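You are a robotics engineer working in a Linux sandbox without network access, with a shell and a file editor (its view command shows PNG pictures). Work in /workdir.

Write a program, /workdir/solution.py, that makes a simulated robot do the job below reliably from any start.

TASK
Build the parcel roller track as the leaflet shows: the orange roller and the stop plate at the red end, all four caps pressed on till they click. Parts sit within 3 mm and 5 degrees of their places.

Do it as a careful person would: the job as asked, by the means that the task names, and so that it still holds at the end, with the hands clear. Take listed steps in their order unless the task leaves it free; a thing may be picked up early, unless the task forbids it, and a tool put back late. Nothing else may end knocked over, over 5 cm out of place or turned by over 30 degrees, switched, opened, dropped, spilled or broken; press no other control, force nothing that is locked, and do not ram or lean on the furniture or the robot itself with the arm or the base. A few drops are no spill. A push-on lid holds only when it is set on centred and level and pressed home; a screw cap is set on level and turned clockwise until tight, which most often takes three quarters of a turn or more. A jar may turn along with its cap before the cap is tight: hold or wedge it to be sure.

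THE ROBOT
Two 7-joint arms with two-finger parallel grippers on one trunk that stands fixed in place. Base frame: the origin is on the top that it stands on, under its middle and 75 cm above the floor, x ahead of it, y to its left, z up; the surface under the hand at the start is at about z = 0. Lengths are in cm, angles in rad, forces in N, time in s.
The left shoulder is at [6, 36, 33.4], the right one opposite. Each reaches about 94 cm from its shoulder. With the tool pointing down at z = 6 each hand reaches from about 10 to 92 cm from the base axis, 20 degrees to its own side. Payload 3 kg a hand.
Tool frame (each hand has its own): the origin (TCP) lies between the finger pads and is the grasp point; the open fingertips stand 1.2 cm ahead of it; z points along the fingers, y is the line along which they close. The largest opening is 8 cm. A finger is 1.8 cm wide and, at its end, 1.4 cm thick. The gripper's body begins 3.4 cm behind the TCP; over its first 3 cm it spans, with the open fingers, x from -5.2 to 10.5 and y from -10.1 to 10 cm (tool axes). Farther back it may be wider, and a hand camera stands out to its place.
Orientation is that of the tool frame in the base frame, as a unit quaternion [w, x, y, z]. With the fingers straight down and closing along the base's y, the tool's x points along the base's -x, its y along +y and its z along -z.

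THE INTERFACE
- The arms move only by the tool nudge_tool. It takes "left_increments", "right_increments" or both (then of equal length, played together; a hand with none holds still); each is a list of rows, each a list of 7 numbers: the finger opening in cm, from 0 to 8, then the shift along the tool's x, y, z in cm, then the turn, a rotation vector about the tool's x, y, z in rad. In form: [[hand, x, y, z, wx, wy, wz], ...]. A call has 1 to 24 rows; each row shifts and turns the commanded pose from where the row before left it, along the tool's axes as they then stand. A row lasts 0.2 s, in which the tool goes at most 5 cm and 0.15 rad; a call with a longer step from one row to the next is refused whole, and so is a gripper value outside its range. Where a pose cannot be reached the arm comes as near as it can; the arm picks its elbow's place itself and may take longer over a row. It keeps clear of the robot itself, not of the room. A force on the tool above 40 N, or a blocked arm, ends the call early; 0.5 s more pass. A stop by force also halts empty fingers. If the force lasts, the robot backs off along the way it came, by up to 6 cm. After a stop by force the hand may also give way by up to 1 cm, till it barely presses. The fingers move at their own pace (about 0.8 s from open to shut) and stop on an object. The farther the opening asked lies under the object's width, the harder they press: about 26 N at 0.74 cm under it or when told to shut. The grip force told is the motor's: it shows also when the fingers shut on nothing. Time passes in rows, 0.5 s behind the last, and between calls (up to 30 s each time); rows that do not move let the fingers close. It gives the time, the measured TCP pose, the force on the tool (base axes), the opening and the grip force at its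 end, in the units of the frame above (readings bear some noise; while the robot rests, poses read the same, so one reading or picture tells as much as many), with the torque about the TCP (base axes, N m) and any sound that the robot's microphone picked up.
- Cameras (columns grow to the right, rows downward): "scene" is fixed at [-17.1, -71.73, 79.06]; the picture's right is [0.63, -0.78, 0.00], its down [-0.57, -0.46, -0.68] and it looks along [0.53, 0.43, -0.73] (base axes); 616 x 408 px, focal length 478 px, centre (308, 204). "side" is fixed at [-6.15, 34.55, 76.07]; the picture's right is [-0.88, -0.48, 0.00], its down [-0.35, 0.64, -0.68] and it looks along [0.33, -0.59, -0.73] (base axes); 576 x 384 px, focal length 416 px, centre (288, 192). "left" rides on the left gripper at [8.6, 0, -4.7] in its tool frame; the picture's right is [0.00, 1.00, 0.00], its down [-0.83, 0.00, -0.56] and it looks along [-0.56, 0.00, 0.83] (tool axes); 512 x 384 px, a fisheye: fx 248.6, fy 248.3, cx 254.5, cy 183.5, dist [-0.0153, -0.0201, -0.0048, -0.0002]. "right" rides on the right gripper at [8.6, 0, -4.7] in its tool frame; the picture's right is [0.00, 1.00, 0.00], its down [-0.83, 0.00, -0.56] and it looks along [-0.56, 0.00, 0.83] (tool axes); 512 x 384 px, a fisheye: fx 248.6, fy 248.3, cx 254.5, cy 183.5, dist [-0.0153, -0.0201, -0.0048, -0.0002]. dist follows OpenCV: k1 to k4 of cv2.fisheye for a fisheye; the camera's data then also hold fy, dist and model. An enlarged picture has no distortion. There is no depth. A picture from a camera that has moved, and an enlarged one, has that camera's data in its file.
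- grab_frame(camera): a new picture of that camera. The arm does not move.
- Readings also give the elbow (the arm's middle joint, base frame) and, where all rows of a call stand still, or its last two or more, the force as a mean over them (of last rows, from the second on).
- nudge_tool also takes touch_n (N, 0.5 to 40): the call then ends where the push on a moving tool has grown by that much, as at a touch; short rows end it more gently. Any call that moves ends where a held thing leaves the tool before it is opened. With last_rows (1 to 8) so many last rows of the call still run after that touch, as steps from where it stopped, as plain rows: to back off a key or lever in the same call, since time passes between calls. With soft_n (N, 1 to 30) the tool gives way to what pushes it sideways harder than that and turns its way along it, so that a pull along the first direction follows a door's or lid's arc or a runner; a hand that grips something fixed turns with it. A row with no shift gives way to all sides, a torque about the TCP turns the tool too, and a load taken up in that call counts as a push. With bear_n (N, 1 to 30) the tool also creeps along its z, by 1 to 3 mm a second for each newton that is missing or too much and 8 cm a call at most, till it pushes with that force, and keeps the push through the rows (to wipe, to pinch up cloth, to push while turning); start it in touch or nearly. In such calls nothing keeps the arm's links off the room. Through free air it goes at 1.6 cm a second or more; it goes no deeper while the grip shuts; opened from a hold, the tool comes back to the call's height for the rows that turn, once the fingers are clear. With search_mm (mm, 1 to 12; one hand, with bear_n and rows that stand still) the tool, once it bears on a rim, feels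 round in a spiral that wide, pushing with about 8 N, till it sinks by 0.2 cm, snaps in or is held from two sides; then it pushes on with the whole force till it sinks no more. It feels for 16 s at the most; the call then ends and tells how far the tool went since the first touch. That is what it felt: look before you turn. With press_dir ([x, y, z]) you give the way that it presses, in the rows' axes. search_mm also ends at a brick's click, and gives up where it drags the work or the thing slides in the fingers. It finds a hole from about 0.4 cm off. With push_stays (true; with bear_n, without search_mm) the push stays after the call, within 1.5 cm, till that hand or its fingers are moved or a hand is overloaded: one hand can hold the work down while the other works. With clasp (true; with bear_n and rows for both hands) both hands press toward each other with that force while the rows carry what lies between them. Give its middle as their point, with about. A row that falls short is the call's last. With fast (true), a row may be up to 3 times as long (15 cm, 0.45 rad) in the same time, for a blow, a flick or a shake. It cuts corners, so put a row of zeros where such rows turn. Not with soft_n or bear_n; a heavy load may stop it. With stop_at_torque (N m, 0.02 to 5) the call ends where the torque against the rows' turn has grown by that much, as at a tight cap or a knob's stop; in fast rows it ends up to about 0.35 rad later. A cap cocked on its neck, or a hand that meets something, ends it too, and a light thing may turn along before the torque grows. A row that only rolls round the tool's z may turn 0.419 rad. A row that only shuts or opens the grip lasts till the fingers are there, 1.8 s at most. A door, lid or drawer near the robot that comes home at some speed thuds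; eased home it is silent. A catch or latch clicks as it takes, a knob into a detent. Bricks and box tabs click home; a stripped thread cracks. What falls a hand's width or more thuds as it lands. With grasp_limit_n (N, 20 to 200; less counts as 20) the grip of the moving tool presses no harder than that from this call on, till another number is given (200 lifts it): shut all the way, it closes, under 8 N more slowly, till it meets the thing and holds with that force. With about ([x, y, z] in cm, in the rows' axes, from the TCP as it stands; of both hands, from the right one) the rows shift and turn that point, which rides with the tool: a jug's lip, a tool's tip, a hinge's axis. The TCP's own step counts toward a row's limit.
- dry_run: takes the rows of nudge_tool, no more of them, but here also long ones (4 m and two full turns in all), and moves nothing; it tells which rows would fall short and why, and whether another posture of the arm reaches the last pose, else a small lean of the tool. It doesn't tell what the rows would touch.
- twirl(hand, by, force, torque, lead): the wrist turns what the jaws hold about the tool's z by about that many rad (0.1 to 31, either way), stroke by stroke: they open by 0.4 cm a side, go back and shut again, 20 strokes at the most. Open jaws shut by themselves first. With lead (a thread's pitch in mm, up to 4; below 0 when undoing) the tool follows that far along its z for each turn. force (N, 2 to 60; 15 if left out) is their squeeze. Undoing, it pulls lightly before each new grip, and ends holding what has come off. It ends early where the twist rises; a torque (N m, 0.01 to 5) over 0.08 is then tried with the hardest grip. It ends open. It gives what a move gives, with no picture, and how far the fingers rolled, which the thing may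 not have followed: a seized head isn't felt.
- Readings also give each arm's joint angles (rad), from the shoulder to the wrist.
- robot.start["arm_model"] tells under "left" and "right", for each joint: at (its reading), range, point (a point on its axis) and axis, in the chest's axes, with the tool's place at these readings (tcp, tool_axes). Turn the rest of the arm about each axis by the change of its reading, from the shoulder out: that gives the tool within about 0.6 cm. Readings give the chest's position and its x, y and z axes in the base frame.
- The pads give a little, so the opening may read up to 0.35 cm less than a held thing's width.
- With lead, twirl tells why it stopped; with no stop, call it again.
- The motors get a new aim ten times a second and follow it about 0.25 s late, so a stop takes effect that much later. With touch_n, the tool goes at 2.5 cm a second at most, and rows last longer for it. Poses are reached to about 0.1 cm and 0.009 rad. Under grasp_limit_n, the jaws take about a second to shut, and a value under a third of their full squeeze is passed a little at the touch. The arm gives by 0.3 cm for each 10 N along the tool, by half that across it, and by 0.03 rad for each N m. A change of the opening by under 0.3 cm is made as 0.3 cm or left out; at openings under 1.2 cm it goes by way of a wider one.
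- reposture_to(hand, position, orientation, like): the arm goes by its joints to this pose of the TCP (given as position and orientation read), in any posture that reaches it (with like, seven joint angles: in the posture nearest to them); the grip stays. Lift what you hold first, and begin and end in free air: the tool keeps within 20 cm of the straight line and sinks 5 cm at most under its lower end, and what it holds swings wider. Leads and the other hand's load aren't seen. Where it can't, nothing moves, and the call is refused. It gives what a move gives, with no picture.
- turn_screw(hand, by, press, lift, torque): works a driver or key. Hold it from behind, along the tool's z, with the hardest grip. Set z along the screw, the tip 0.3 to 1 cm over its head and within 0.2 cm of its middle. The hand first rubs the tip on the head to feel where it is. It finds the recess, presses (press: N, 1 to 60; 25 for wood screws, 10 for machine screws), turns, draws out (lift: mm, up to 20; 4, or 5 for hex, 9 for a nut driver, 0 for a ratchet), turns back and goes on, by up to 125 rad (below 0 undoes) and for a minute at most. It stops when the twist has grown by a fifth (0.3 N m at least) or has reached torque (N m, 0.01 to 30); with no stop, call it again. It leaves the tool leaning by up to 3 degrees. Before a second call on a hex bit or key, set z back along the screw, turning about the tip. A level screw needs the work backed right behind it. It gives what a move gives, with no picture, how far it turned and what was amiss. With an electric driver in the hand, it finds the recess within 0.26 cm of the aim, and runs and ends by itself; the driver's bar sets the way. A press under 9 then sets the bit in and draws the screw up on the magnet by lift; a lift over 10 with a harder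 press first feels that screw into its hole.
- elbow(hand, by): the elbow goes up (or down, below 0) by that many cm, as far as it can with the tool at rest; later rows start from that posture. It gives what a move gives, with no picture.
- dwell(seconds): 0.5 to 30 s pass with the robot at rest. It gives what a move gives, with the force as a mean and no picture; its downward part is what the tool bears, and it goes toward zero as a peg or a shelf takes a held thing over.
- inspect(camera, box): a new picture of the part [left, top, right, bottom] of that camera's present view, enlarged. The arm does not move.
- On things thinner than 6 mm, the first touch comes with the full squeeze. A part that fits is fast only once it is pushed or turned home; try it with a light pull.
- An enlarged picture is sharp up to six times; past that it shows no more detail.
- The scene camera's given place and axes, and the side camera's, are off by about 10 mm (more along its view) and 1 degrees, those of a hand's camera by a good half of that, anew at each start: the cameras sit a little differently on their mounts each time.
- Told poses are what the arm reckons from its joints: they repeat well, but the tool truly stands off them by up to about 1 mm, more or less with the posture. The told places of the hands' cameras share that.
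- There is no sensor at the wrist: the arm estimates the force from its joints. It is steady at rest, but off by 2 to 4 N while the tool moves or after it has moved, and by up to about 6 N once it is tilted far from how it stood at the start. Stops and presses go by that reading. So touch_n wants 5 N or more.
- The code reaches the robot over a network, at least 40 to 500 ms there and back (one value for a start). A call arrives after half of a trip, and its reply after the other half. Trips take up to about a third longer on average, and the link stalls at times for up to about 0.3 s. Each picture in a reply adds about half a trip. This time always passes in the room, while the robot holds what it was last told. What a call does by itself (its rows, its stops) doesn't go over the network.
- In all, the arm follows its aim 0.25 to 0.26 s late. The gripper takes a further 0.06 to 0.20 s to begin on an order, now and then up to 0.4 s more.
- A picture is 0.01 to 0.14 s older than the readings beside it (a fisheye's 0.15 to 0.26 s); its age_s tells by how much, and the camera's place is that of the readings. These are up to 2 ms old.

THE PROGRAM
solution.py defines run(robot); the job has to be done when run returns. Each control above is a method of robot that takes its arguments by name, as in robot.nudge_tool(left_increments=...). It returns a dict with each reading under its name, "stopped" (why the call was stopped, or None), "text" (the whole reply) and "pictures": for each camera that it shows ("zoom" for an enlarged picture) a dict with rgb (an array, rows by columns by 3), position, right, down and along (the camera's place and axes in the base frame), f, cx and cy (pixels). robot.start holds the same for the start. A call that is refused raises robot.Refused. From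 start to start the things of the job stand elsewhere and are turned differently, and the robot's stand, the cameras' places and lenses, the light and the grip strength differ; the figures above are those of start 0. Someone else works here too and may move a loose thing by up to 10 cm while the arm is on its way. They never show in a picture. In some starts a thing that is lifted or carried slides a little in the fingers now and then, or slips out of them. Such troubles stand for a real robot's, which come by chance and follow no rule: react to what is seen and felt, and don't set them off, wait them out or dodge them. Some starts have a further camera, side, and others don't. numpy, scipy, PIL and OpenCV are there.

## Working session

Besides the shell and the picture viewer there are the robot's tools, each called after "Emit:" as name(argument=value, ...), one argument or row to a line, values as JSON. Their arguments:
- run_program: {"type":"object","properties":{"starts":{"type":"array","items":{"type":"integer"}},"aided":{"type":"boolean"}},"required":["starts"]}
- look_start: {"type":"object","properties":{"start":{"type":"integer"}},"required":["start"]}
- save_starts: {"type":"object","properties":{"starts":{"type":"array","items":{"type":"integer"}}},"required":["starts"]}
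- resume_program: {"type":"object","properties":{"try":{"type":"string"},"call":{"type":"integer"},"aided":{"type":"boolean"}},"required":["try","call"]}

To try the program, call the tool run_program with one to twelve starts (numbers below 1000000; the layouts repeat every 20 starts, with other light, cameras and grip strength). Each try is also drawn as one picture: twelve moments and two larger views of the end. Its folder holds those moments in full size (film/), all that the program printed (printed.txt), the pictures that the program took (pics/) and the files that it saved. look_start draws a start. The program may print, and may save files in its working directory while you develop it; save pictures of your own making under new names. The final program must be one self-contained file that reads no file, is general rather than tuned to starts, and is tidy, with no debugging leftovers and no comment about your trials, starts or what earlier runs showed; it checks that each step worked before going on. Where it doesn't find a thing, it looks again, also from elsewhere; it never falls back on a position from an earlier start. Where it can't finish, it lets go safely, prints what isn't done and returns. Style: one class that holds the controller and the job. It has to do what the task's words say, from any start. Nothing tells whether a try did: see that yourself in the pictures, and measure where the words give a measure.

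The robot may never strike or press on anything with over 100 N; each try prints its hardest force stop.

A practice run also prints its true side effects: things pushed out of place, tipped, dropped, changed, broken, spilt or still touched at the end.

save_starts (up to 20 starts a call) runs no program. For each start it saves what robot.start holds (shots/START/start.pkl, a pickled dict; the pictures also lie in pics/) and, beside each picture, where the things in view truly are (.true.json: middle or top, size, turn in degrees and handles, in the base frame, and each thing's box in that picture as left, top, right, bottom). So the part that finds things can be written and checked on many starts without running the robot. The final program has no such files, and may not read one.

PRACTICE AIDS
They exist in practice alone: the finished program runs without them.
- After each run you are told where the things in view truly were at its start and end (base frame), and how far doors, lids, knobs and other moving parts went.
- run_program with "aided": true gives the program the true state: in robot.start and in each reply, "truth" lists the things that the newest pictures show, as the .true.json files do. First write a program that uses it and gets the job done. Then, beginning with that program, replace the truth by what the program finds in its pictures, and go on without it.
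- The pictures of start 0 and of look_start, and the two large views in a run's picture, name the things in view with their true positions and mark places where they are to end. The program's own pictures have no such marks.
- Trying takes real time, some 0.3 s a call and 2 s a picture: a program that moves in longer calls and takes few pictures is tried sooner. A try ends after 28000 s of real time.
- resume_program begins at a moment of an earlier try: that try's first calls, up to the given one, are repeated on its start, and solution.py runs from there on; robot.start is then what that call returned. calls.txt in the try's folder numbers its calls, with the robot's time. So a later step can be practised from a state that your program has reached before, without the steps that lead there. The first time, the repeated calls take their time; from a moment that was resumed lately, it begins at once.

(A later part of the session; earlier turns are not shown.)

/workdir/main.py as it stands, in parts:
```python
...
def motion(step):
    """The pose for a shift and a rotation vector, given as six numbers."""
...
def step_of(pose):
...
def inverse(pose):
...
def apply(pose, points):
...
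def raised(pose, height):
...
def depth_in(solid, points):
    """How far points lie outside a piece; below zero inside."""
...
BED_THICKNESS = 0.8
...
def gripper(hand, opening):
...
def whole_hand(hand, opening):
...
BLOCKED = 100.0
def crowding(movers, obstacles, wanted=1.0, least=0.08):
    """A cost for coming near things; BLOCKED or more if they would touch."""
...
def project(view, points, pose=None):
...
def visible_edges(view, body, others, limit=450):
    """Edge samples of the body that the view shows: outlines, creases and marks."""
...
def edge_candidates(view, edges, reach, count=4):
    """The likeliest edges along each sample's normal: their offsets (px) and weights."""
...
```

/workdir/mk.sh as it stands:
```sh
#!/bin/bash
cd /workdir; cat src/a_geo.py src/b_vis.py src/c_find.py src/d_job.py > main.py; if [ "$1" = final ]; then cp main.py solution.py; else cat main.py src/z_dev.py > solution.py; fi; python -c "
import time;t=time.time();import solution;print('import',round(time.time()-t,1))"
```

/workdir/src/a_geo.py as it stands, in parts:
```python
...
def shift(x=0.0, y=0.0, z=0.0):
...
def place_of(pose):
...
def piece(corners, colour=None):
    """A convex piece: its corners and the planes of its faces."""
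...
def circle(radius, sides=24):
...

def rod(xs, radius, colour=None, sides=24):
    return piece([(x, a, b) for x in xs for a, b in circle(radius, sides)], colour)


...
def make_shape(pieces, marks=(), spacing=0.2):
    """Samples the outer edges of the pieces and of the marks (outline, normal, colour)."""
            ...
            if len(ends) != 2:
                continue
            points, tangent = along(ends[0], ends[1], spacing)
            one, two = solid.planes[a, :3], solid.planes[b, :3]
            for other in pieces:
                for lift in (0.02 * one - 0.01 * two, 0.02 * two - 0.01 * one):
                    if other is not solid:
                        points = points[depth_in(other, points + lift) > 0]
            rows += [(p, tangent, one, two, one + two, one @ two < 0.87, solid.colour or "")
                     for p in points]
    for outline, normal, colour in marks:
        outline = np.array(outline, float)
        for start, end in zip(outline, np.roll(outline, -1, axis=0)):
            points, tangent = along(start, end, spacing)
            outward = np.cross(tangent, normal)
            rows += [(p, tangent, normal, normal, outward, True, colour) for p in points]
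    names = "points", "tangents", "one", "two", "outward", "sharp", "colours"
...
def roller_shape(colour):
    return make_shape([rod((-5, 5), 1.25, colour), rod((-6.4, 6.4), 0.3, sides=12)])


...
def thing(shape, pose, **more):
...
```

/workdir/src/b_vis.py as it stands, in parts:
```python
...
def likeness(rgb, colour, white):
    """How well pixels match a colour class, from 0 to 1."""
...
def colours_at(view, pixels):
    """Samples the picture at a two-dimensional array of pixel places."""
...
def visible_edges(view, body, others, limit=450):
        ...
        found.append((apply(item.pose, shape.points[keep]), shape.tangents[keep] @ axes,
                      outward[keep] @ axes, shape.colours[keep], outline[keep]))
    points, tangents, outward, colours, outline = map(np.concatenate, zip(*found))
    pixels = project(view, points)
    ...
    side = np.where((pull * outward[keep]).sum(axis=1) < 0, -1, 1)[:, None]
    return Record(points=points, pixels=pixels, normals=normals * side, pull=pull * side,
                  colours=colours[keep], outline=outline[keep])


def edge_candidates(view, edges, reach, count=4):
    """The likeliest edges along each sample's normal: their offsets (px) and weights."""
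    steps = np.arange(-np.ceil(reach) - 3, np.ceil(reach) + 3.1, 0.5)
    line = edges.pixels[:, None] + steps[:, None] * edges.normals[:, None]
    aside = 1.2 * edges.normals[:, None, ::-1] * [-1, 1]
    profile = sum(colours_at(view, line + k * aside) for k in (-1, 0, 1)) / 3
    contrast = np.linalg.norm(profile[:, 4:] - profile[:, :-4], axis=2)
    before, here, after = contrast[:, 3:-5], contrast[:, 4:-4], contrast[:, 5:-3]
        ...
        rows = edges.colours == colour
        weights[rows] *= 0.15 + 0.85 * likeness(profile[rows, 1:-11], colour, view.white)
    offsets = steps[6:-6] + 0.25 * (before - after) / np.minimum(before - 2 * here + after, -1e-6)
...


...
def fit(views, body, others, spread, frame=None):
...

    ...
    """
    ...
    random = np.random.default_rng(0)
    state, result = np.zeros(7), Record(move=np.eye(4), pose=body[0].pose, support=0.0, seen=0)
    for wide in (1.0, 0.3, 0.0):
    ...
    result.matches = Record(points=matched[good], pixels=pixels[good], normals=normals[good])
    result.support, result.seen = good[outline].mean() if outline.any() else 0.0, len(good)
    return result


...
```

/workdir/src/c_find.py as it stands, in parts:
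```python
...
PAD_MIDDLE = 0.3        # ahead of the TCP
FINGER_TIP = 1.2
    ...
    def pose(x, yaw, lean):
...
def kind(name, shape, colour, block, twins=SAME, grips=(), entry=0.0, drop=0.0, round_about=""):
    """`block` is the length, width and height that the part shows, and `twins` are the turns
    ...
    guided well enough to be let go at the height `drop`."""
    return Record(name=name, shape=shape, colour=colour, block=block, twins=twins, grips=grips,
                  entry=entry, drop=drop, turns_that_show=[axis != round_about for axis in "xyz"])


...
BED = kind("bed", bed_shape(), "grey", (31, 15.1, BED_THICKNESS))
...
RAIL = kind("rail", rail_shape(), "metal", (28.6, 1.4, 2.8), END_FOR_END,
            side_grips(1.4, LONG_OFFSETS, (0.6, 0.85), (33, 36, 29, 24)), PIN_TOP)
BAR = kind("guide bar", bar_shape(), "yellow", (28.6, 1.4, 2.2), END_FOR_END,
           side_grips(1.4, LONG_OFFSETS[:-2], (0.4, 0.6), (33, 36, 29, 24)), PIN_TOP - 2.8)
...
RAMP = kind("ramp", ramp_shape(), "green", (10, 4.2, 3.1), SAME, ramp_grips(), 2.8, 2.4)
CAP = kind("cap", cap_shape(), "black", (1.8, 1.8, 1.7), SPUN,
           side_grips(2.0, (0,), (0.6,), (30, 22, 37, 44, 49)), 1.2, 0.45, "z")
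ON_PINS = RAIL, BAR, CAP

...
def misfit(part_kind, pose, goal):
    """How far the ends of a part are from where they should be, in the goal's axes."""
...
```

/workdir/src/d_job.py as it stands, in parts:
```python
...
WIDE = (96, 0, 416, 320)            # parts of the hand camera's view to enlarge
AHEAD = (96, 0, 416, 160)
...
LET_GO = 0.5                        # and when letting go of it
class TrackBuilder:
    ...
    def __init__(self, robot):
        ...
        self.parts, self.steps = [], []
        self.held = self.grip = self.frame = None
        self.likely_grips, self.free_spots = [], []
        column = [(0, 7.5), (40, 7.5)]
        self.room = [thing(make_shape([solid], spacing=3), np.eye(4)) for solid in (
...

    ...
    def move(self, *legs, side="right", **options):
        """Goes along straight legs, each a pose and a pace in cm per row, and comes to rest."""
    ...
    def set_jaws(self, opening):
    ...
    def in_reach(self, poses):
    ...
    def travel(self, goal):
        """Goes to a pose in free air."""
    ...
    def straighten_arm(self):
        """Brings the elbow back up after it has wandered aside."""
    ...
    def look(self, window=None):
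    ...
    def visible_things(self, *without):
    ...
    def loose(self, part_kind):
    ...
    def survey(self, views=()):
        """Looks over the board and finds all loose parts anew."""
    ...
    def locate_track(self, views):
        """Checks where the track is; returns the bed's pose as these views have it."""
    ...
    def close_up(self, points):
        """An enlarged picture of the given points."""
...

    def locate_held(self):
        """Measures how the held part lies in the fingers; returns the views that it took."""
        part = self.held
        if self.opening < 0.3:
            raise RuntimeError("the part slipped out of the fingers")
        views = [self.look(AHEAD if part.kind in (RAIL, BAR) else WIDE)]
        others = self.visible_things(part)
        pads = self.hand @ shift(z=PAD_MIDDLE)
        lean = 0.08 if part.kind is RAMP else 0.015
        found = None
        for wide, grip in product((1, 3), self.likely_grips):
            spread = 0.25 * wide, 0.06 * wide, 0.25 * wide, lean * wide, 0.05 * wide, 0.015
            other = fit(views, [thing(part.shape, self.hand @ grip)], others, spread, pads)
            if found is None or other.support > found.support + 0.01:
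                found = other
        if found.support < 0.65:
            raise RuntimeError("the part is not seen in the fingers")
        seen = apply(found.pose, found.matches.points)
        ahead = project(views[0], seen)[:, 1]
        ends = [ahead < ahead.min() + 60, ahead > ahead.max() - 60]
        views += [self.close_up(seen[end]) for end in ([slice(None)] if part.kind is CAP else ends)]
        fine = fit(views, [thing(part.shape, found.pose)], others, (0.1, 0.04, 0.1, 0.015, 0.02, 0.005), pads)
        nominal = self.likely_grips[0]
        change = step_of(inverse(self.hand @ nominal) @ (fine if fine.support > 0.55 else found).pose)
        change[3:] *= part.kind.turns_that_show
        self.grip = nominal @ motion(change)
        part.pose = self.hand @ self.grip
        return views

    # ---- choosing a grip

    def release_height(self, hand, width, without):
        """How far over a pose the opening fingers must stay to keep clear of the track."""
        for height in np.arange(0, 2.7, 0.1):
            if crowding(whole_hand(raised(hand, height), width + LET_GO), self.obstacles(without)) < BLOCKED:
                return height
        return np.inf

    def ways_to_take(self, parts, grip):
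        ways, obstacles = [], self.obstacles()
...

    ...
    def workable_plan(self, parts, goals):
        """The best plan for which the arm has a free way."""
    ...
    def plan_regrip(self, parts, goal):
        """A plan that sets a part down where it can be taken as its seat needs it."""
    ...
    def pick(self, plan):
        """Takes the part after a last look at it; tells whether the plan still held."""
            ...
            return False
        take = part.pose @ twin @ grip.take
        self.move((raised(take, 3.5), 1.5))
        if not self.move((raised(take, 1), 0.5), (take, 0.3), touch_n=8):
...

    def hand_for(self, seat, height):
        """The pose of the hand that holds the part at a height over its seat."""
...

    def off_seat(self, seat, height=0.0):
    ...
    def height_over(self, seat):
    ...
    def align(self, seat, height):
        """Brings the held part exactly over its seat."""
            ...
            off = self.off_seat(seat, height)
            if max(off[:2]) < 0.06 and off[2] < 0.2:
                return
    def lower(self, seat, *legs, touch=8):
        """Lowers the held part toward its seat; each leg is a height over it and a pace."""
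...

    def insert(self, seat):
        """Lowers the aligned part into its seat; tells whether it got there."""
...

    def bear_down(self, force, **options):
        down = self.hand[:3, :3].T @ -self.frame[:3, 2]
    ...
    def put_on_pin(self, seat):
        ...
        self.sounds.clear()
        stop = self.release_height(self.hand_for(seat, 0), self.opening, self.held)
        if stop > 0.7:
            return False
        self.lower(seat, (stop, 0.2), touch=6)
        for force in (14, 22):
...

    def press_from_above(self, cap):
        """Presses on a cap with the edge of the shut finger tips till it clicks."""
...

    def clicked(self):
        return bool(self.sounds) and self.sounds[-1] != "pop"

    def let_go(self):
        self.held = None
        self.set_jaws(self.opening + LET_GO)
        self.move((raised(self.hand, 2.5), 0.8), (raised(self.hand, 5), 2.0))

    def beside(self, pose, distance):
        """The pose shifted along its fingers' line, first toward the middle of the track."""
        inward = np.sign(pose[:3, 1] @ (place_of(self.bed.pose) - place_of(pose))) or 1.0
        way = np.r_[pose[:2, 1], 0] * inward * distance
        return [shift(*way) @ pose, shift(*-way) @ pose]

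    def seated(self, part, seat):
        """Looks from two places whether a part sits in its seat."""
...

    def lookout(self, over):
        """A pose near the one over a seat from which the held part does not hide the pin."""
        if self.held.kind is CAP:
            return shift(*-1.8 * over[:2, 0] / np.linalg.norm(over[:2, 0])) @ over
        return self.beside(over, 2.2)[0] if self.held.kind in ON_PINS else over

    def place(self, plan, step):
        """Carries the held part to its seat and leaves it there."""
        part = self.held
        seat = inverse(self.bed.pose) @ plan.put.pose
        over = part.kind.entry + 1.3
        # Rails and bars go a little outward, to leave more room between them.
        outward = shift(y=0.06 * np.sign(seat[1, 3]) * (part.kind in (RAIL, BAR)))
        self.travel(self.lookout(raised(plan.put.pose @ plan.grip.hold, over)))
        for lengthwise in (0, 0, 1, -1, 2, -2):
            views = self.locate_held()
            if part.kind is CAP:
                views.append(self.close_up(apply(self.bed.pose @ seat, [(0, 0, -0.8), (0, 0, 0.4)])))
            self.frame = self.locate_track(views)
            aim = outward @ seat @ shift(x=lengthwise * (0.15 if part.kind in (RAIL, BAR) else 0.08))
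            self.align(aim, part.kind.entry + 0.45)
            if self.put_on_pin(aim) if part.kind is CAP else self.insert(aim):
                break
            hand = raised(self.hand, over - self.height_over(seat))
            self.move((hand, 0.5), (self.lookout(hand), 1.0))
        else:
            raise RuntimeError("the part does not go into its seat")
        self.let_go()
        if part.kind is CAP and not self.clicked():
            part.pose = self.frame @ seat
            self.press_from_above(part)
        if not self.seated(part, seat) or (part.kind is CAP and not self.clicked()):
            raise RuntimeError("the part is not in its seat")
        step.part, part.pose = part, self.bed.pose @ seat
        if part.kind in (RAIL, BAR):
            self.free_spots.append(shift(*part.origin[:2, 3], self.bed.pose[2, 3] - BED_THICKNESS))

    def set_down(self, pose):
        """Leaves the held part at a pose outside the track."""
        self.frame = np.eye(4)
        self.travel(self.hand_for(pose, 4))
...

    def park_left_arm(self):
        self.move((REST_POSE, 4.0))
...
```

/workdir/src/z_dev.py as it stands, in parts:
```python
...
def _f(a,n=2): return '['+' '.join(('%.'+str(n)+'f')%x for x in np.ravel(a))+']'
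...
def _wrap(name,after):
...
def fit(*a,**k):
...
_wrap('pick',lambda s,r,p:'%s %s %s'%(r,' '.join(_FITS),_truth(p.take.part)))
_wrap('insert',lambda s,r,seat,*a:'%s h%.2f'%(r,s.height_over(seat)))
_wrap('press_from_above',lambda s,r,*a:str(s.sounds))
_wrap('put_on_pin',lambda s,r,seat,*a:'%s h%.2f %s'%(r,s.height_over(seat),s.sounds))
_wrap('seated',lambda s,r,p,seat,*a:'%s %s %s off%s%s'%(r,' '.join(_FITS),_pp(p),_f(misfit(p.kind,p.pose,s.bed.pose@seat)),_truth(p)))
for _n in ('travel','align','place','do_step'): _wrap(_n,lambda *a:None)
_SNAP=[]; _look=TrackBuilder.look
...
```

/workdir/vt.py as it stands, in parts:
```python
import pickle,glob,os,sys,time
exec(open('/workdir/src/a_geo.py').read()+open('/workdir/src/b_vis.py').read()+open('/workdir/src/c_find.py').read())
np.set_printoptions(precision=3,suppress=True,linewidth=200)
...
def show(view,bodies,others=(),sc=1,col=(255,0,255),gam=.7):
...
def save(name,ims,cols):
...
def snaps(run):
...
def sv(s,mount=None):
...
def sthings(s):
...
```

View /workdir/v/a.png

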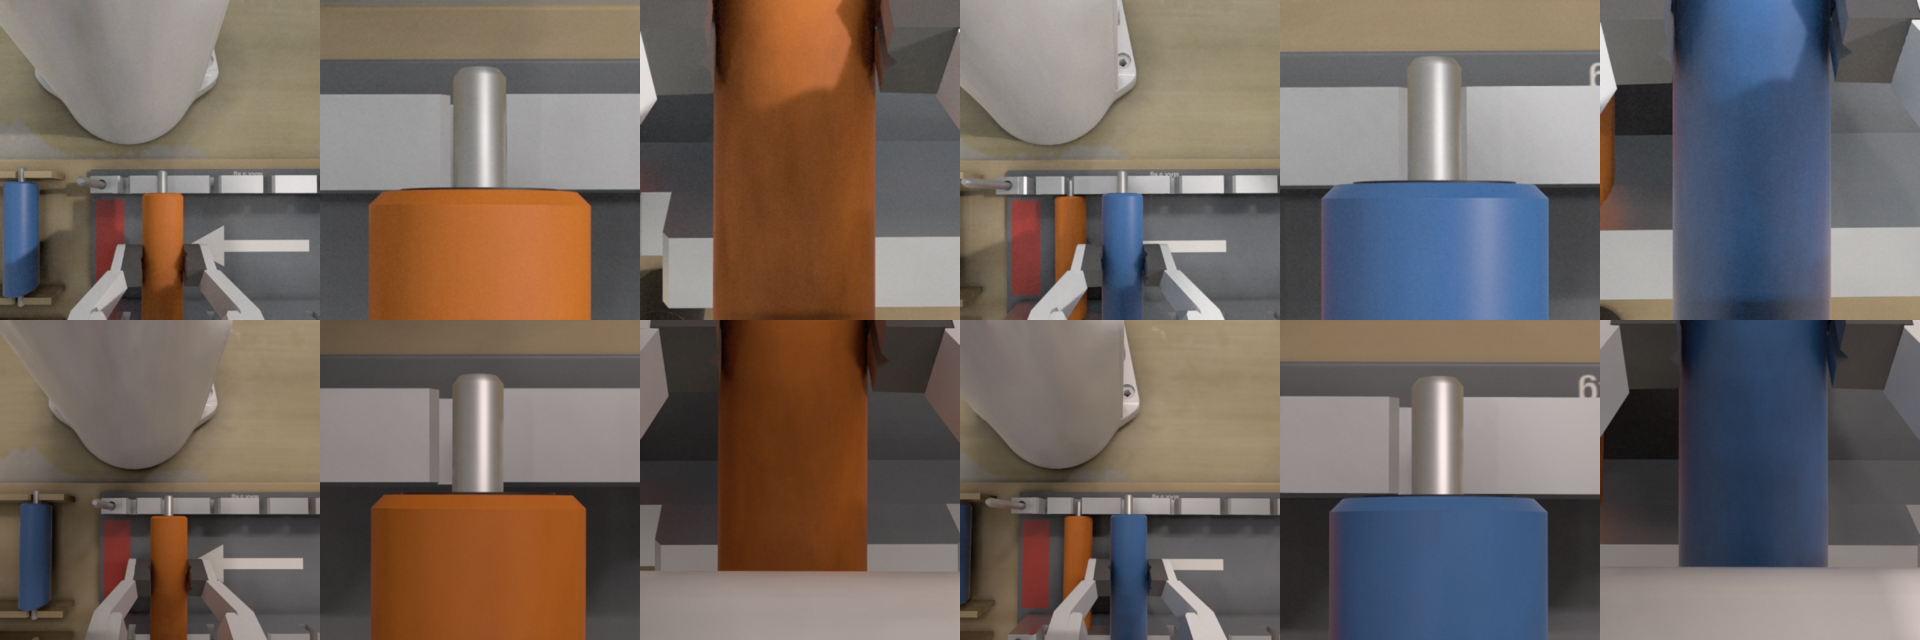

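```bash
cd /workdir && python - <<'EOF'
import re
p='src/a_geo.py'; s=open(p).read()
s=s.replace('''def rod(xs, radius, colour=None, sides=24):
    return piece([(x, a, b) for x in xs for a, b in circle(radius, sides)], colour)
''','''def rod(length, radius, bevel, colour=None, sides=24):
    """A round piece along the x axis with bevelled ends."""
    rings = (length / 2 - bevel, radius), (length / 2, radius - bevel)
    return piece([(end * x, a, b) for end in (-1, 1) for x, r in rings for a, b in circle(r, sides)],
                 colour)
''')
s=s.replace("make_shape([rod((-5, 5), 1.25, colour), rod((-6.4, 6.4), 0.3, sides=12)])","make_shape([rod(10, 1.25, 0.15, colour), rod(12.8, 0.3, 0.09, sides=12)])")
open(p,'w').write(s)
p='src/b_vis.py'; s=open(p).read()
s=s.replace("Record(move=np.eye(4), pose=body[0].pose, support=0.0, seen=0)","Record(move=np.eye(4), pose=body[0].pose, support=0.0, merit=0)")
s=s.replace('''    result.support, result.seen = good[outline].mean() if outline.any() else 0.0, len(good)
''','''    result.support = good[outline].mean() if outline.any() else 0.0
    result.merit = int(good.sum() - (~good & outline).sum())
''')
open(p,'w').write(s)
p='src/z_dev.py'; s=open(p).read()
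s=s.replace("r.seen","r.merit")
open(p,'w').write(s)
EOF
cat > t3.py <<'EOF'
exec(open('/workdir/vt.py').read())
for run in ['019_start0','019_start1']:
    S=snaps(run); N=sorted(S)
    L=[s for s in S.values() if s['why']=='locate_held' and any(k.endswith('roller') and st=='held' for k,p,st in s['parts'])]
    last=None
    for s in L[:4]:
        T=sthings(s); h=[t for t in T if t.state=='held'][0]; others=[t for t in T if t is not h]
        V=[sv(s),sv(S[s['n']+1]),sv(S[s['n']+2])]; pads=s['hand']@shift(z=PAD_MIDDLE); out=[]
        for wide in (1,3):
            f=fit(V[:1],[h],others,(0.25*wide,0.06*wide,0.25*wide,.015*wide,.05*wide,.015),pads)
            g=fit(V,[thing(h.shape,f.pose)],others,(0.1, 0.04, 0.1, 0.015, 0.02, 0.005),pads)
            out.append('%.2f/%d %s -> %.2f/%d %s p%.1f'%(f.support,f.merit,np.round(place_of(f.pose),2),g.support,g.merit,np.round(place_of(g.pose),2),np.degrees(np.arcsin(g.pose[2,0]))))
        t=min([t for t in s['truth'] if 'roller' in t[0] and t[3] is not None],key=lambda t:np.linalg.norm(np.array(t[1])-place_of(h.pose)))
        print(run,s['n'],' | '.join(out),np.round(t[1],1),t[3])
EOF
python t3.py
```

```text
019_start0 130 1.00/127 [ 23.57 -32.73   6.88] -> 0.99/240 [ 23.59 -32.72   6.92] p0.3 | 1.00/127 [ 23.57 -32.73   6.89] -> 0.99/240 [ 23.59 -32.72   6.93] p0.3 [ 23.6 -32.7   6.9] 91
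019_start0 137 0.93/111 [ 23.71 -32.69   3.33] -> 0.94/224 [ 23.72 -32.68   3.33] p-0.2 | 0.91/110 [ 23.71 -32.69   3.32] -> 0.94/225 [ 23.72 -32.68   3.34] p-0.1 [ 23.7 -32.6   3.3] 90
019_start0 161 0.90/114 [ 23.49 -28.44   6.52] -> 0.77/168 [ 23.52 -28.43   6.64] p-1.5 | 0.88/91 [ 23.51 -28.42   6.66] -> 0.75/164 [ 23.55 -28.47   6.86] p-0.1 [ 23.5 -28.4   6.8] 90
019_start0 168 0.80/93 [ 23.54 -28.35   3.28] -> 0.81/165 [ 23.56 -28.34   3.32] p-0.0 | 0.90/52 [ 23.37 -28.21   2.52] -> 0.79/133 [ 23.54 -28.21   2.54] p-0.2 [ 23.5 -28.3   3.3] 90
019_start1 132 0.93/132 [ 23.64 -32.42   6.91] -> 0.94/247 [ 23.65 -32.42   6.93] p-0.7 | 0.81/105 [ 23.56 -32.42   6.92] -> 0.94/247 [ 23.65 -32.42   6.93] p-0.7 [ 23.7 -32.6   6.9] 89
019_start1 141 0.88/110 [ 23.59 -32.51   3.34] -> 0.83/181 [ 23.6  -32.5    3.32] p-0.1 | 0.91/106 [ 23.6  -32.51   3.32] -> 0.83/181 [ 23.6  -32.5    3.32] p-0.1 [ 23.6 -32.6   3.3] 90
019_start1 165 0.91/127 [ 23.49 -28.09   6.53] -> 0.83/192 [ 23.54 -28.11   6.69] p-0.4 | 0.90/123 [ 23.5  -28.08   6.47] -> 0.83/189 [ 23.55 -28.11   6.71] p-0.3 [ 23.6 -28.3   6.8] 90
019_start1 172 0.64/69 [ 23.48 -28.2    4.22] -> 0.66/105 [ 23.57 -28.19   4.24] p0.5 | 0.86/91 [ 23.39 -27.94   2.98] -> 0.62/82 [ 23.4  -27.93   2.94] p0.8 [ 23.6 -28.3   4.2] 90
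```

```bash
cd /workdir && cat > t4.py <<'EOF'
exec(open('/workdir/vt.py').read())
ims=[]
for run,n,z in [('019_start0',161,6.85),('019_start1',172,4.2)]:
    S=snaps(run); s=S[n]
    T=sthings(s); h=[t for t in T if t.state=='held'][0]; others=[t for t in T if t is not h]
    V=[sv(s),sv(S[s['n']+1]),sv(S[s['n']+2])]; pads=s['hand']@shift(z=PAD_MIDDLE)
    f=fit(V[:1],[h],others,(0.25,0.06,0.25,.015,.05,.015),pads)
    g=fit(V,[thing(h.shape,f.pose)],others,(0.1, 0.04, 0.1, 0.015, 0.02, 0.005),pads)
    for v in V:
        b=thing(h.shape,g.pose); im=show(v,[],others,1); e=visible_edges(v,[b],others); o,w=edge_candidates(v,e,3)
        for p,oo,ww,nn in zip(e.pixels,o,w,e.normals):
            ok=(ww*np.exp(-.5*oo**2/1.5)).max()>.15
            cv2.circle(im,tuple(int(round(x)) for x in p),1,(0,255,0) if ok else (255,0,0),-1)
        ims.append(im)
save('a',ims,3)
EOF
python t4.py
```

```text
(no output)
```

View /workdir/v/a.png

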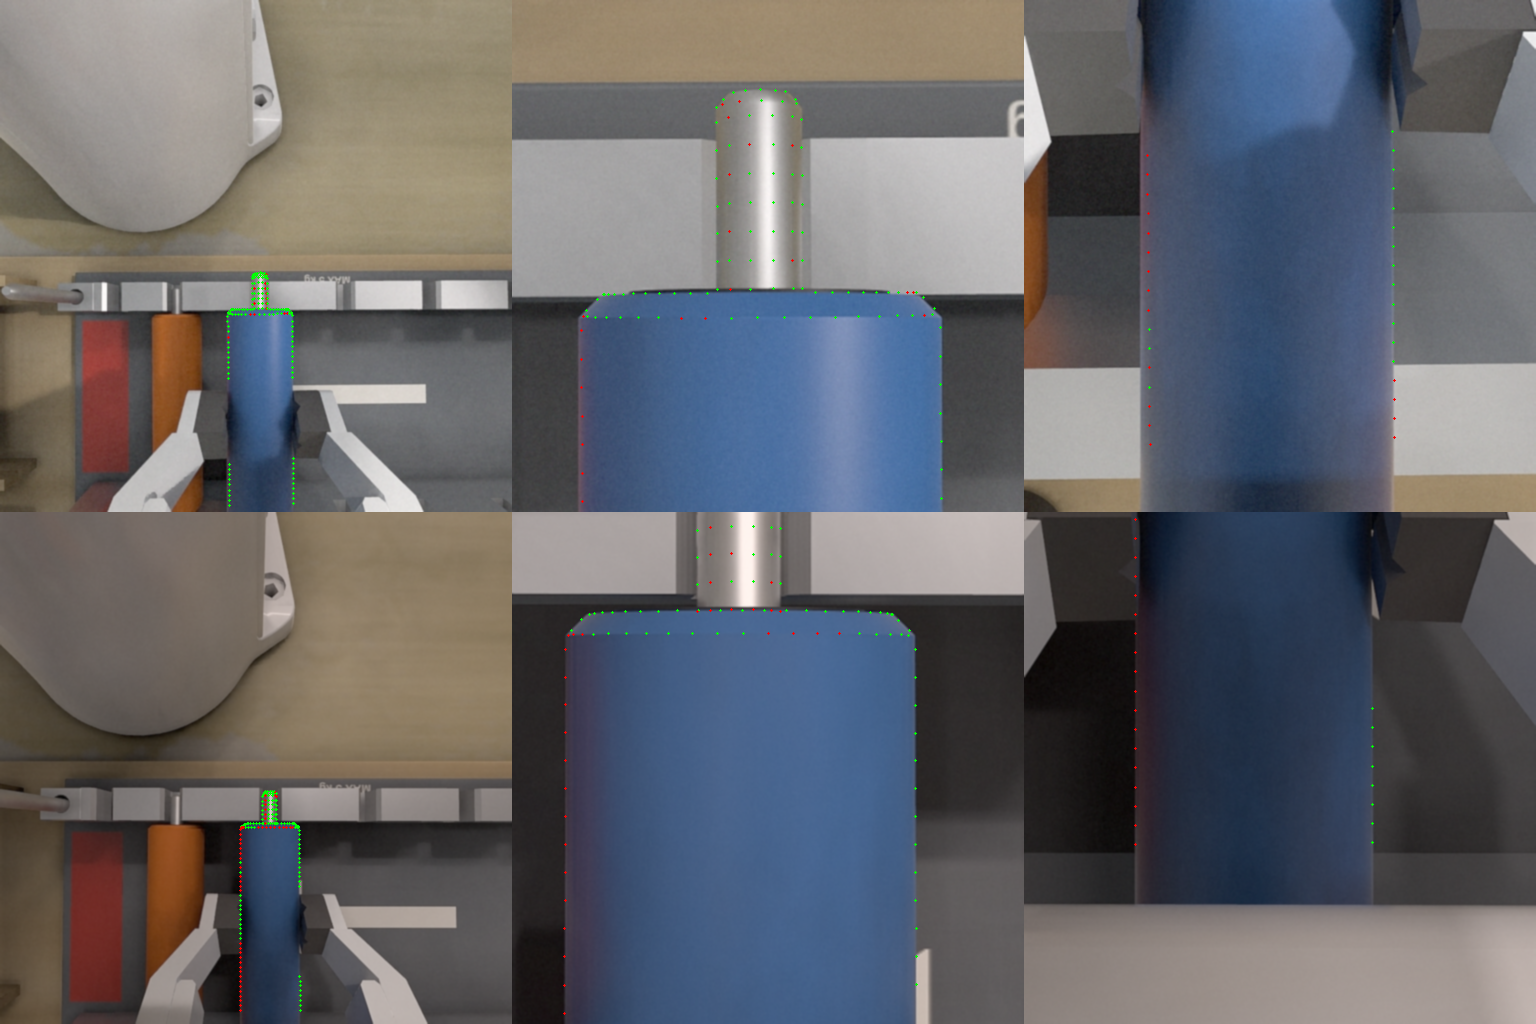

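```bash
cd /workdir && awk '/#16[2-9]|#17[0-9]|locate_|insert/' runs/019_start1/log.txt | awk '/#162|#163/{f=1} f' | head -14 | cut -c1-230; grep -n "find_bed" runs/019_start1/log.txt; grep "blue roller" runs/019_start1/log.txt | grep workable | cut -c1-200
```

```text
  #163 220s [22.75 -28.26 7.57][0 35 -0] F[-2 -1 -1] op2.41 J[0.8 -0.1 -0.5 3.0 0.2 0.8 0.1] 
locate_held 0.92/134 0.93/134 0.75/246 blue roller[23.55 -28.10 6.68] y0.3 t0.1 grip[-1.16 0.16 0.27][-0.1 35.1 -0.0] T[23.6, -28.3, 6.8] y-90.0 t90 
locate_track 0.95/450 0.95/450 0.97/463 [23.55 -23.85 1.42] y-90.0 t0.1 
  #168 224s [22.74 -28.22 6.84][-0 35 0] F[-2 -2 1] op2.41 J[0.8 -0.0 -0.5 3.0 0.2 0.8 0.1] 
  #169 225s [22.80 -28.32 6.83][-0 35 -0] F[-2 -1 1] op2.41 J[0.8 -0.0 -0.5 3.0 0.2 0.8 0.1] 
  #170 227s [22.75 -28.33 5.00][0 35 0] F[-0 -1 1] op2.41 J[0.8 0.1 -0.5 3.0 0.4 0.7 0.0] 
locate_held 0.70/125 0.90/73 0.72/177 blue roller[23.57 -27.92 2.89] y-0.3 t2.0 grip[-1.89 0.41 1.26][0.3 37.0 0.0] T[23.6, -28.3, 4.2] y-90.0 t90 
insert False h-0.43 
  #175 232s [22.80 -28.39 8.89][0 35 0] F[-1 -2 -3] op2.41 J[0.8 -0.1 -0.5 3.0 0.1 0.9 0.2] 
locate_held 0.89/134 0.89/134 0.72/245 blue roller[23.60 -28.22 8.02] y0.2 t1.0 grip[-1.15 0.17 0.25][-0.2 34.0 0.0] T[23.6, -28.4, 8.1] y-90.0 t90 
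locate_track 0.96/450 0.96/450 0.99/462 [23.57 -23.85 1.42] y-90.0 t0.1 
locate_held 0.72/115 0.89/98 0.70/198 blue roller[23.56 -27.97 3.13] y-0.5 t1.7 grip[-1.82 0.39 1.21][0.4 35.8 0.0] T[23.6, -28.4, 4.4] y-90.0 t91 
insert False h-0.20 
locate_held 0.95/132 0.90/132 0.76/242 blue roller[23.58 -28.17 7.96] y-0.1 t1.0 grip[-1.15 0.18 0.23][-0.1 35.1 -0.0] T[23.6, -28.3, 8.0] y-90.0 t91 
10:find_bed [23.53 -23.87 1.38] y-90.0 t0.1 mount[-0.712 0.391 -0.638 0.004 -0.003 -0.001] (2.7s)
workable_plan blue roller[37.11 -51.97 2.15] y-0.4 t0.3 cost 3.3 take[36.28 -51.97 3.00][-0 35 0] put[22.71 -28.17 4.13][-0 35 -0] hold[-1.16 0.00 0.22] 
```

```bash
cd /workdir && python - <<'EOF'
p='src/b_vis.py'; s=open(p).read()
s=s.replace('''                      outward[keep] @ axes, shape.colours[keep], outline[keep]))
    points, tangents, outward, colours, outline = map(np.concatenate, zip(*found))''','''                      outward[keep] @ axes, shape.colours[keep], outline[keep], shape.sharp[keep]))
    points, tangents, outward, colours, outline, sharp = map(np.concatenate, zip(*found))''')
s=s.replace('''    return Record(points=points, pixels=pixels, normals=normals * side, pull=pull * side,
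                  colours=colours[keep], outline=outline[keep])''','''    sheen = 0.3 * np.linalg.norm(pull, axis=1) * ~sharp[keep]   # round rims mirror what is near
    return Record(points=points, pixels=pixels, normals=normals * side, pull=pull * side,
                  colours=colours[keep], outline=outline[keep], inset=np.maximum(2.5, sheen))''')
s=s.replace('''    steps = np.arange(-np.ceil(reach) - 3, np.ceil(reach) + 3.1, 0.5)
    line = edges.pixels[:, None] + steps[:, None] * edges.normals[:, None]
    aside = 1.2 * edges.normals[:, None, ::-1] * [-1, 1]
    profile = sum(colours_at(view, line + k * aside) for k in (-1, 0, 1)) / 3
''','''    def sample(distances):
        line = edges.pixels[:, None] + distances[..., None] * edges.normals[:, None]
        aside = 1.2 * edges.normals[:, None, ::-1] * [-1, 1]
        return sum(colours_at(view, line + k * aside) for k in (-1, 0, 1)) / 3

    steps = np.arange(-np.ceil(reach) - 3, np.ceil(reach) + 3.1, 0.5)
    profile, inside = sample(steps), sample(steps[6:-6] - edges.inset[:, None])
''')
s=s.replace("likeness(profile[rows, 1:-11], colour, view.white)","likeness(inside[rows], colour, view.white)")
open(p,'w').write(s)
p='src/a_geo.py'; s=open(p).read()
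s=s.replace("one @ two < 0.87","one @ two < 0.86")
open(p,'w').write(s)
EOF
python t3.py; python t1.py | grep roller
```

```text
019_start0 130 1.00/108 [ 23.57 -32.73   6.85] -> 0.99/212 [ 23.59 -32.72   6.92] p0.3 | 1.00/108 [ 23.57 -32.73   6.86] -> 0.99/211 [ 23.59 -32.72   6.91] p0.3 [ 23.6 -32.7   6.9] 91
019_start0 137 0.91/90 [ 23.71 -32.69   3.33] -> 0.95/190 [ 23.72 -32.68   3.32] p-0.2 | 0.93/92 [ 23.71 -32.69   3.33] -> 0.95/191 [ 23.72 -32.68   3.32] p-0.2 [ 23.7 -32.6   3.3] 90
019_start0 161 0.98/106 [ 23.51 -28.5    6.75] -> 0.96/202 [ 23.55 -28.47   6.86] p-0.1 | 0.88/71 [ 23.51 -28.48   7.05] -> 0.96/201 [ 23.55 -28.47   6.86] p-0.1 [ 23.5 -28.4   6.8] 90
019_start0 168 0.95/95 [ 23.55 -28.35   3.32] -> 0.92/175 [ 23.56 -28.34   3.31] p-0.0 | 0.96/95 [ 23.54 -28.35   3.3 ] -> 0.92/175 [ 23.56 -28.34   3.31] p-0.0 [ 23.5 -28.3   3.3] 90
019_start1 132 1.00/128 [ 23.64 -32.42   6.89] -> 1.00/236 [ 23.65 -32.42   6.9 ] p-0.8 | 0.90/108 [ 23.55 -32.42   6.87] -> 1.00/236 [ 23.65 -32.42   6.91] p-0.8 [ 23.7 -32.6   6.9] 89
019_start1 141 0.97/105 [ 23.59 -32.51   3.31] -> 0.96/188 [ 23.6  -32.5    3.31] p-0.1 | 0.97/105 [ 23.59 -32.51   3.33] -> 0.95/185 [ 23.6  -32.5    3.31] p-0.1 [ 23.6 -32.6   3.3] 90
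019_start1 165 0.91/94 [ 23.51 -28.15   6.87] -> 0.95/208 [ 23.56 -28.13   6.8 ] p0.2 | 0.95/100 [ 23.51 -28.15   6.89] -> 0.95/208 [ 23.56 -28.13   6.8 ] p0.2 [ 23.6 -28.3   6.8] 90
019_start1 172 0.82/88 [ 23.46 -28.17   4.1 ] -> 0.87/166 [ 23.57 -28.19   4.22] p0.4 | 0.80/82 [ 23.47 -28.18   4.15] -> 0.87/164 [ 23.57 -28.19   4.22] p0.4 [ 23.6 -28.3   4.2] 90Traceback (most recent call last):
  File "/workdir/t1.py", line 14, in <module>
    out.append('%.2f %d/%d %s'%(f.support,len(f.matches.points),f.seen,np.round(misfit(st.kind,f.pose,goal),2)))
                                                                ^^^^^^
AttributeError: 'types.SimpleNamespace' object has no attribute 'seen'
```

```bash
cd /workdir && python - <<'EOF'
p='src/d_job.py'; s=open(p).read()
def rep(a,b):
    global s
    assert s.count(a)==1,(s.count(a),a)
    s=s.replace(a,b)
def between(a,b,new):
    global s
    i=s.index(a); j=s.index(b,i); s=s[:i]+new+s[j:]
rep('''        self.held = self.grip = self.frame = None
        self.likely_grips, self.free_spots = [], []
''','''        self.held = self.grip = self.planned = self.frame = None
        self.aside = 0.0            # how far the fingers stand off the tool, along its y
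        self.free_spots = []
''')
between("    def locate_held(self):","    # ---- choosing a grip",'''    def locate_held(self):
        """Measures how the held part lies in the fingers; returns the views that it took."""
        part = self.held
        views = [self.look(AHEAD if part.kind in LONG else WIDE)]
        if self.opening < 0.3:
            raise RuntimeError("the part slipped out of the fingers")
        others = self.visible_things(part)
        pads = self.hand @ shift(z=PAD_MIDDLE)
        nominal = inverse(self.planned.hold)
        grips, lean = [self.grip], 0.015
        if part.kind is RAMP:
            grips, lean = [self.grip, inverse(self.planned.take)], 0.08
        found = None
        for wide, grip in product((0.5, 1, 3), grips):
            spread = 0.25 * wide, 0.06 * wide, 0.25 * wide, lean * wide, 0.05 * wide, 0.015
            other = fit(views, [thing(part.shape, self.hand @ grip)], others, spread, pads)
            if found is None or other.merit > found.merit + 0.04 * abs(found.merit) + 2:
                found = other
        if found.support < 0.65:
            raise RuntimeError("the part is not seen in the fingers")
        seen = apply(found.pose, found.matches.points)
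        ahead = project(views[0], seen)[:, 1]
        ends = [ahead < ahead.min() + 60, ahead > ahead.max() - 60]
        views += [self.close_up(seen[end]) for end in ([slice(None)] if part.kind is CAP else ends)]
        fine = fit(views, [thing(part.shape, found.pose)], others, (0.1, 0.04, 0.1, 0.015, 0.02, 0.005), pads)
        change = step_of(inverse(self.hand @ nominal) @ (fine if fine.support > 0.55 else found).pose)
        change[3:] *= part.kind.turns_that_show
        self.grip = nominal @ motion(change)
        part.pose = self.hand @ self.grip
        return views

    def fingers_at(self, hand):
        """Where the fingers truly are: they are centred on what they hold."""
        return hand @ shift(y=apply(self.grip @ self.planned.hold, (0, 0, PAD_MIDDLE))[1])

''')
between("    def release_height(","    def ways_to_take",'''    def release_height(self, seat):
        """How far over its seat the held part must stay for the fingers to keep clear."""
        for height in np.arange(0, 2.7, 0.1):
            hand = whole_hand(self.fingers_at(self.hand_for(seat, height)), self.planned.width + LET_GO - 0.1)
            if crowding(hand, self.obstacles(self.held)) < BLOCKED:
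                return height
        return np.inf

''')
between("        take = part.pose @ twin @ grip.take\n","    def hand_for(",'''        take = part.pose @ twin @ grip.take @ shift(y=-self.aside)
        self.move((raised(take, 3.5), 1.5))
        if not self.move((raised(take, 1), 0.5), (take, 0.3), touch_n=8):
            raise RuntimeError("the hand met something on its way down")
        self.set_jaws(0)
        if abs(self.opening - grip.width) > (0.7 if part.kind is RAMP else 0.35):
            raise RuntimeError("the fingers did not close on the part")
        part.pose = part.origin = part.pose @ twin
        self.held, self.planned = part, grip
        self.grip = shift(y=self.aside) @ inverse(grip.hold)
        if not self.move((raised(self.hand, 2.5), 0.6)):
            raise RuntimeError("the part could not be lifted")
        return True

''')
rep("if max(off[:2]) < 0.06 and off[2] < 0.2:","if max(off[:2]) < 0.08 and off[2] < 0.2:")
between("    def insert(self, seat):","    def bear_down(",'''    def thread(self, seat):
        """Slides the aligned rail or bar down its pins; tells whether both pins went in."""
        begun = self.held.kind.entry - 0.9
        free = self.lower(seat, (begun, 0.2))
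        self.locate_held()
        if not free or self.off_seat(seat, begun)[2] > 0.5:
            return False
        for touch in (9, 12, 15):
            legs = [(0.6, 0.4)] * int(self.height_over(seat) > 1) + [(-0.1, 0.15)]
            if self.lower(seat, *legs, touch=touch) or self.height_over(seat) < 0.6:
                break
            self.locate_held()
        return True

    def slot_in(self, seat):
        """Lowers the aligned part into its slots; tells whether it got there."""
        stop = self.release_height(seat)
        if stop > 2.6:
            raise RuntimeError("the part lies badly in the fingers")
        self.lower(seat, (max(stop, 0.5), 0.3), (stop or -0.15, 0.15))
        self.locate_held()
        return self.off_seat(seat, stop)[2] < 0.4

''')
rep('''        stop = self.release_height(self.hand_for(seat, 0), self.opening, self.held)
        if stop > 0.7:
            return False
''','''        stop = self.release_height(seat)
        if stop > 0.7:
            raise RuntimeError("the part lies badly in the fingers")
''')
between("    def press_from_above(","    def clicked(",'''    def press_from_above(self, part_kind, goal):
        """Presses on a part in its seat with the shut finger tips; tells how high it stands."""
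        self.set_jaws(0)
        edge = self.aside, FINGER_TIP
        tip = np.array([-0.9 * np.sign(self.hand[2, 0]) * (abs(self.hand[2, 0]) > 0.1), *edge])
        top = apply(goal, part_kind.top)
        contact = shift(*(top - apply(self.hand, tip))) @ self.hand
        self.move((raised(contact, 3), 1.5))
        self.move((raised(contact, 0.8), 0.3), (raised(contact, -0.6), 0.15), touch_n=7)
        for force in (18, 26, 34) if part_kind is CAP else ():
            if not self.clicked():
                self.bear_down(force)
        height = apply(self.hand, tip)[2] - top[2]
        self.move((raised(self.hand, 2), 0.8), (raised(self.hand, 4), 2.0))
        return height

''')
between("    def let_go(self):","    def beside(",'''    def let_go(self):
        """Opens as far as there is room, and lifts the hand away."""
        fingers, obstacles = self.fingers_at(self.hand), self.obstacles(self.held)
        rooms = [room for room in (1.5, 1.0) if all(
            crowding(gripper(raised(fingers, height), self.opening + room), obstacles, 0.5, 0.3) < BLOCKED
            for height in (0, 2, 4))]
        self.held = None
        self.set_jaws(self.opening + max(rooms, default=LET_GO))
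        self.move((raised(self.hand, 2.5), 0.8), (raised(self.hand, 5), 2.0))

''')
between("    def seated(self","    def lookout(",'''    def seated(self, part, goal):
        """Looks from two places whether a part sits in its seat, and feels for it if in doubt."""
        window = AHEAD if part.kind in LONG else WIDE
        views, start = [self.look(window)], self.hand
        for pose in self.beside(raised(start, 2), 7):
            if crowding(whole_hand(pose, self.jaws), self.obstacles()) < BLOCKED and self.in_reach([pose]):
                self.move((pose, 3.0))
                views.append(self.look(window))
                break
        others = self.visible_things(part)
        home, astray = (fit(views, [thing(part.shape, goal)], others, np.repeat(sizes, 3))
                        for sizes in ((0.05, 0.004), (0.5, 0.07)))
        found = astray if astray.merit > home.merit + 0.08 * abs(home.merit) + 3 else home
        part.pose = found.pose
        if found.support > 0.7 and misfit(part.kind, found.pose, goal).max() < 0.3:
            return True
        self.move((start, 3.0))
        return abs(self.press_from_above(part.kind, goal)) < 0.3

''')
between("    def lookout(","    def park_left_arm(",'''    def lookout(self, over):
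        """A pose near the one over a seat from which the held part does not hide the pin."""
        if self.held.kind is CAP:
            return shift(*-1.8 * over[:2, 0] / np.linalg.norm(over[:2, 0])) @ over
        return self.beside(over, 2.2)[0] if self.held.kind in LONG else over

    def place(self, plan, step):
        """Carries the held part to its seat and leaves it there."""
        part, long = self.held, self.held.kind in LONG
        insert = self.put_on_pin if part.kind is CAP else self.thread if long else self.slot_in
        seat = inverse(self.bed.pose) @ plan.put.pose
        over = part.kind.entry + 1.3
        # Rails and bars go a little outward, to leave more room between them.
        outward = shift(y=0.06 * np.sign(seat[1, 3]) * long)
        self.travel(self.lookout(raised(plan.put.pose @ plan.grip.hold, over)))
        for lengthwise in (0, 0, 1, -1, 2, -2):
            views = self.locate_held()
            if part.kind is CAP:
                views.append(self.close_up(apply(self.bed.pose @ seat, [(0, 0, -0.8), (0, 0, 0.4)])))
            self.frame = self.locate_track(views)
            aim = outward @ seat @ shift(x=lengthwise * (0.15 if long else 0.08))
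            self.align(aim, part.kind.entry + 0.45)
            if insert(aim):
                break
            self.move((self.hand_for(aim, over), 0.4))
            if part.kind is CAP:
                self.move((self.lookout(self.hand), 1.0))
        else:
            raise RuntimeError("the part does not go into its seat")
        if part.kind is not RAMP:
            self.aside += 0.4 * ((inverse(self.hand) @ self.fingers_at(self.hand))[1, 3] - self.aside)
        self.let_go()
        part.pose = goal = self.frame @ seat
        if part.kind is CAP and not self.clicked():
            self.press_from_above(CAP, goal)
        if not self.seated(part, goal) or (part.kind is CAP and not self.clicked()):
            raise RuntimeError("the part is not in its seat")
        step.part, part.pose = part, self.bed.pose @ seat
        if long:
            self.free_spots.append(shift(*part.origin[:2, 3], self.bed.pose[2, 3] - BED_THICKNESS))

    def set_down(self, pose):
        """Leaves the held part at a pose outside the track."""
        part, self.frame = self.held, np.eye(4)
        self.travel(self.hand_for(pose, 4))
        self.locate_held()
        self.align(pose, 2)
        self.lower(pose, (0.5, 0.3), (-0.2, 0.15), touch=6)
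        self.let_go()
        part.pose = pose

    def recover(self):
        """Empties the hand after a mishap, and lifts it clear."""
        if self.held is not None:
            self.set_jaws(0)
            if self.opening > 0.3:
                self.set_down(self.held.origin)
            self.held = None
        else:
            self.set_jaws(self.opening + LET_GO * (self.jaws == 0))
        self.move((raised(self.hand, 4), 1.0))

    def on_track(self, part):
        return depth_in(BED.shape.bounds, apply(inverse(self.bed.pose), [place_of(part.pose)]))[0] < 1

    def do_step(self, step):
        for _ in range(6):
            self.straighten_arm()
            parts = self.loose(step.kind)
            parts = [part for part in parts if self.on_track(part)] or parts
            if not parts:
                self.survey()
                continue
            goal = self.bed.pose @ step.seat
            direct = self.workable_plan(parts, [goal])
            plan = direct or self.plan_regrip(parts, goal)
            if plan is None:
                raise RuntimeError("no way to take the part")
            try:
                if not self.pick(plan):
                    continue
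                if direct:
                    self.place(plan, step)
                    return
                self.set_down(plan.put.pose)
            except RuntimeError as trouble:
                print(f"{step.kind.name}: {trouble}")
                self.recover()
                self.survey()
        raise RuntimeError("the part was not found")

''')
s=s.replace("part.kind in (RAIL, BAR)","part.kind in LONG")
open(p,'w').write(s)
p='src/c_find.py'; s=open(p).read()
rep("ON_PINS = RAIL, BAR, CAP","LONG = RAIL, BAR")
rep('''    return Record(name=name, shape=shape, colour=colour, block=block, twins=twins, grips=grips,
                  entry=entry, drop=drop, turns_that_show=[axis != round_about for axis in "xyz"])''','''    top = {"rail": (2.15, 0), "ramp": (0, 0.7)}.get(name, (0, 0)) + (block[2] / 2,)
    return Record(name=name, shape=shape, colour=colour, block=block, twins=twins, grips=grips, top=top,
                  entry=entry, drop=drop, turns_that_show=[axis != round_about for axis in "xyz"])''')
open(p,'w').write(s)
p='src/z_dev.py'; s=open(p).read()
rep("_wrap('insert',lambda s,r,seat,*a:'%s h%.2f'%(r,s.height_over(seat)))","for _n in ('thread','slot_in'): _wrap(_n,lambda s,r,seat,*a:'%s h%.2f'%(r,s.height_over(seat)))")
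rep("lambda s,r,*a:str(s.sounds)","lambda s,r,*a:'h%.2f %s'%(r,s.sounds)")
rep("_f(misfit(p.kind,p.pose,s.bed.pose@seat))","_f(misfit(p.kind,p.pose,seat))")
rep("for _n in ('travel','align','place','do_step')","for _n in ('travel','align','place','do_step','set_down','recover')")
open(p,'w').write(s)
EOF
grep -n "ON_PINS\|likely_grips" src/*.py; ./mk.sh
```

```text
import 0.5
```

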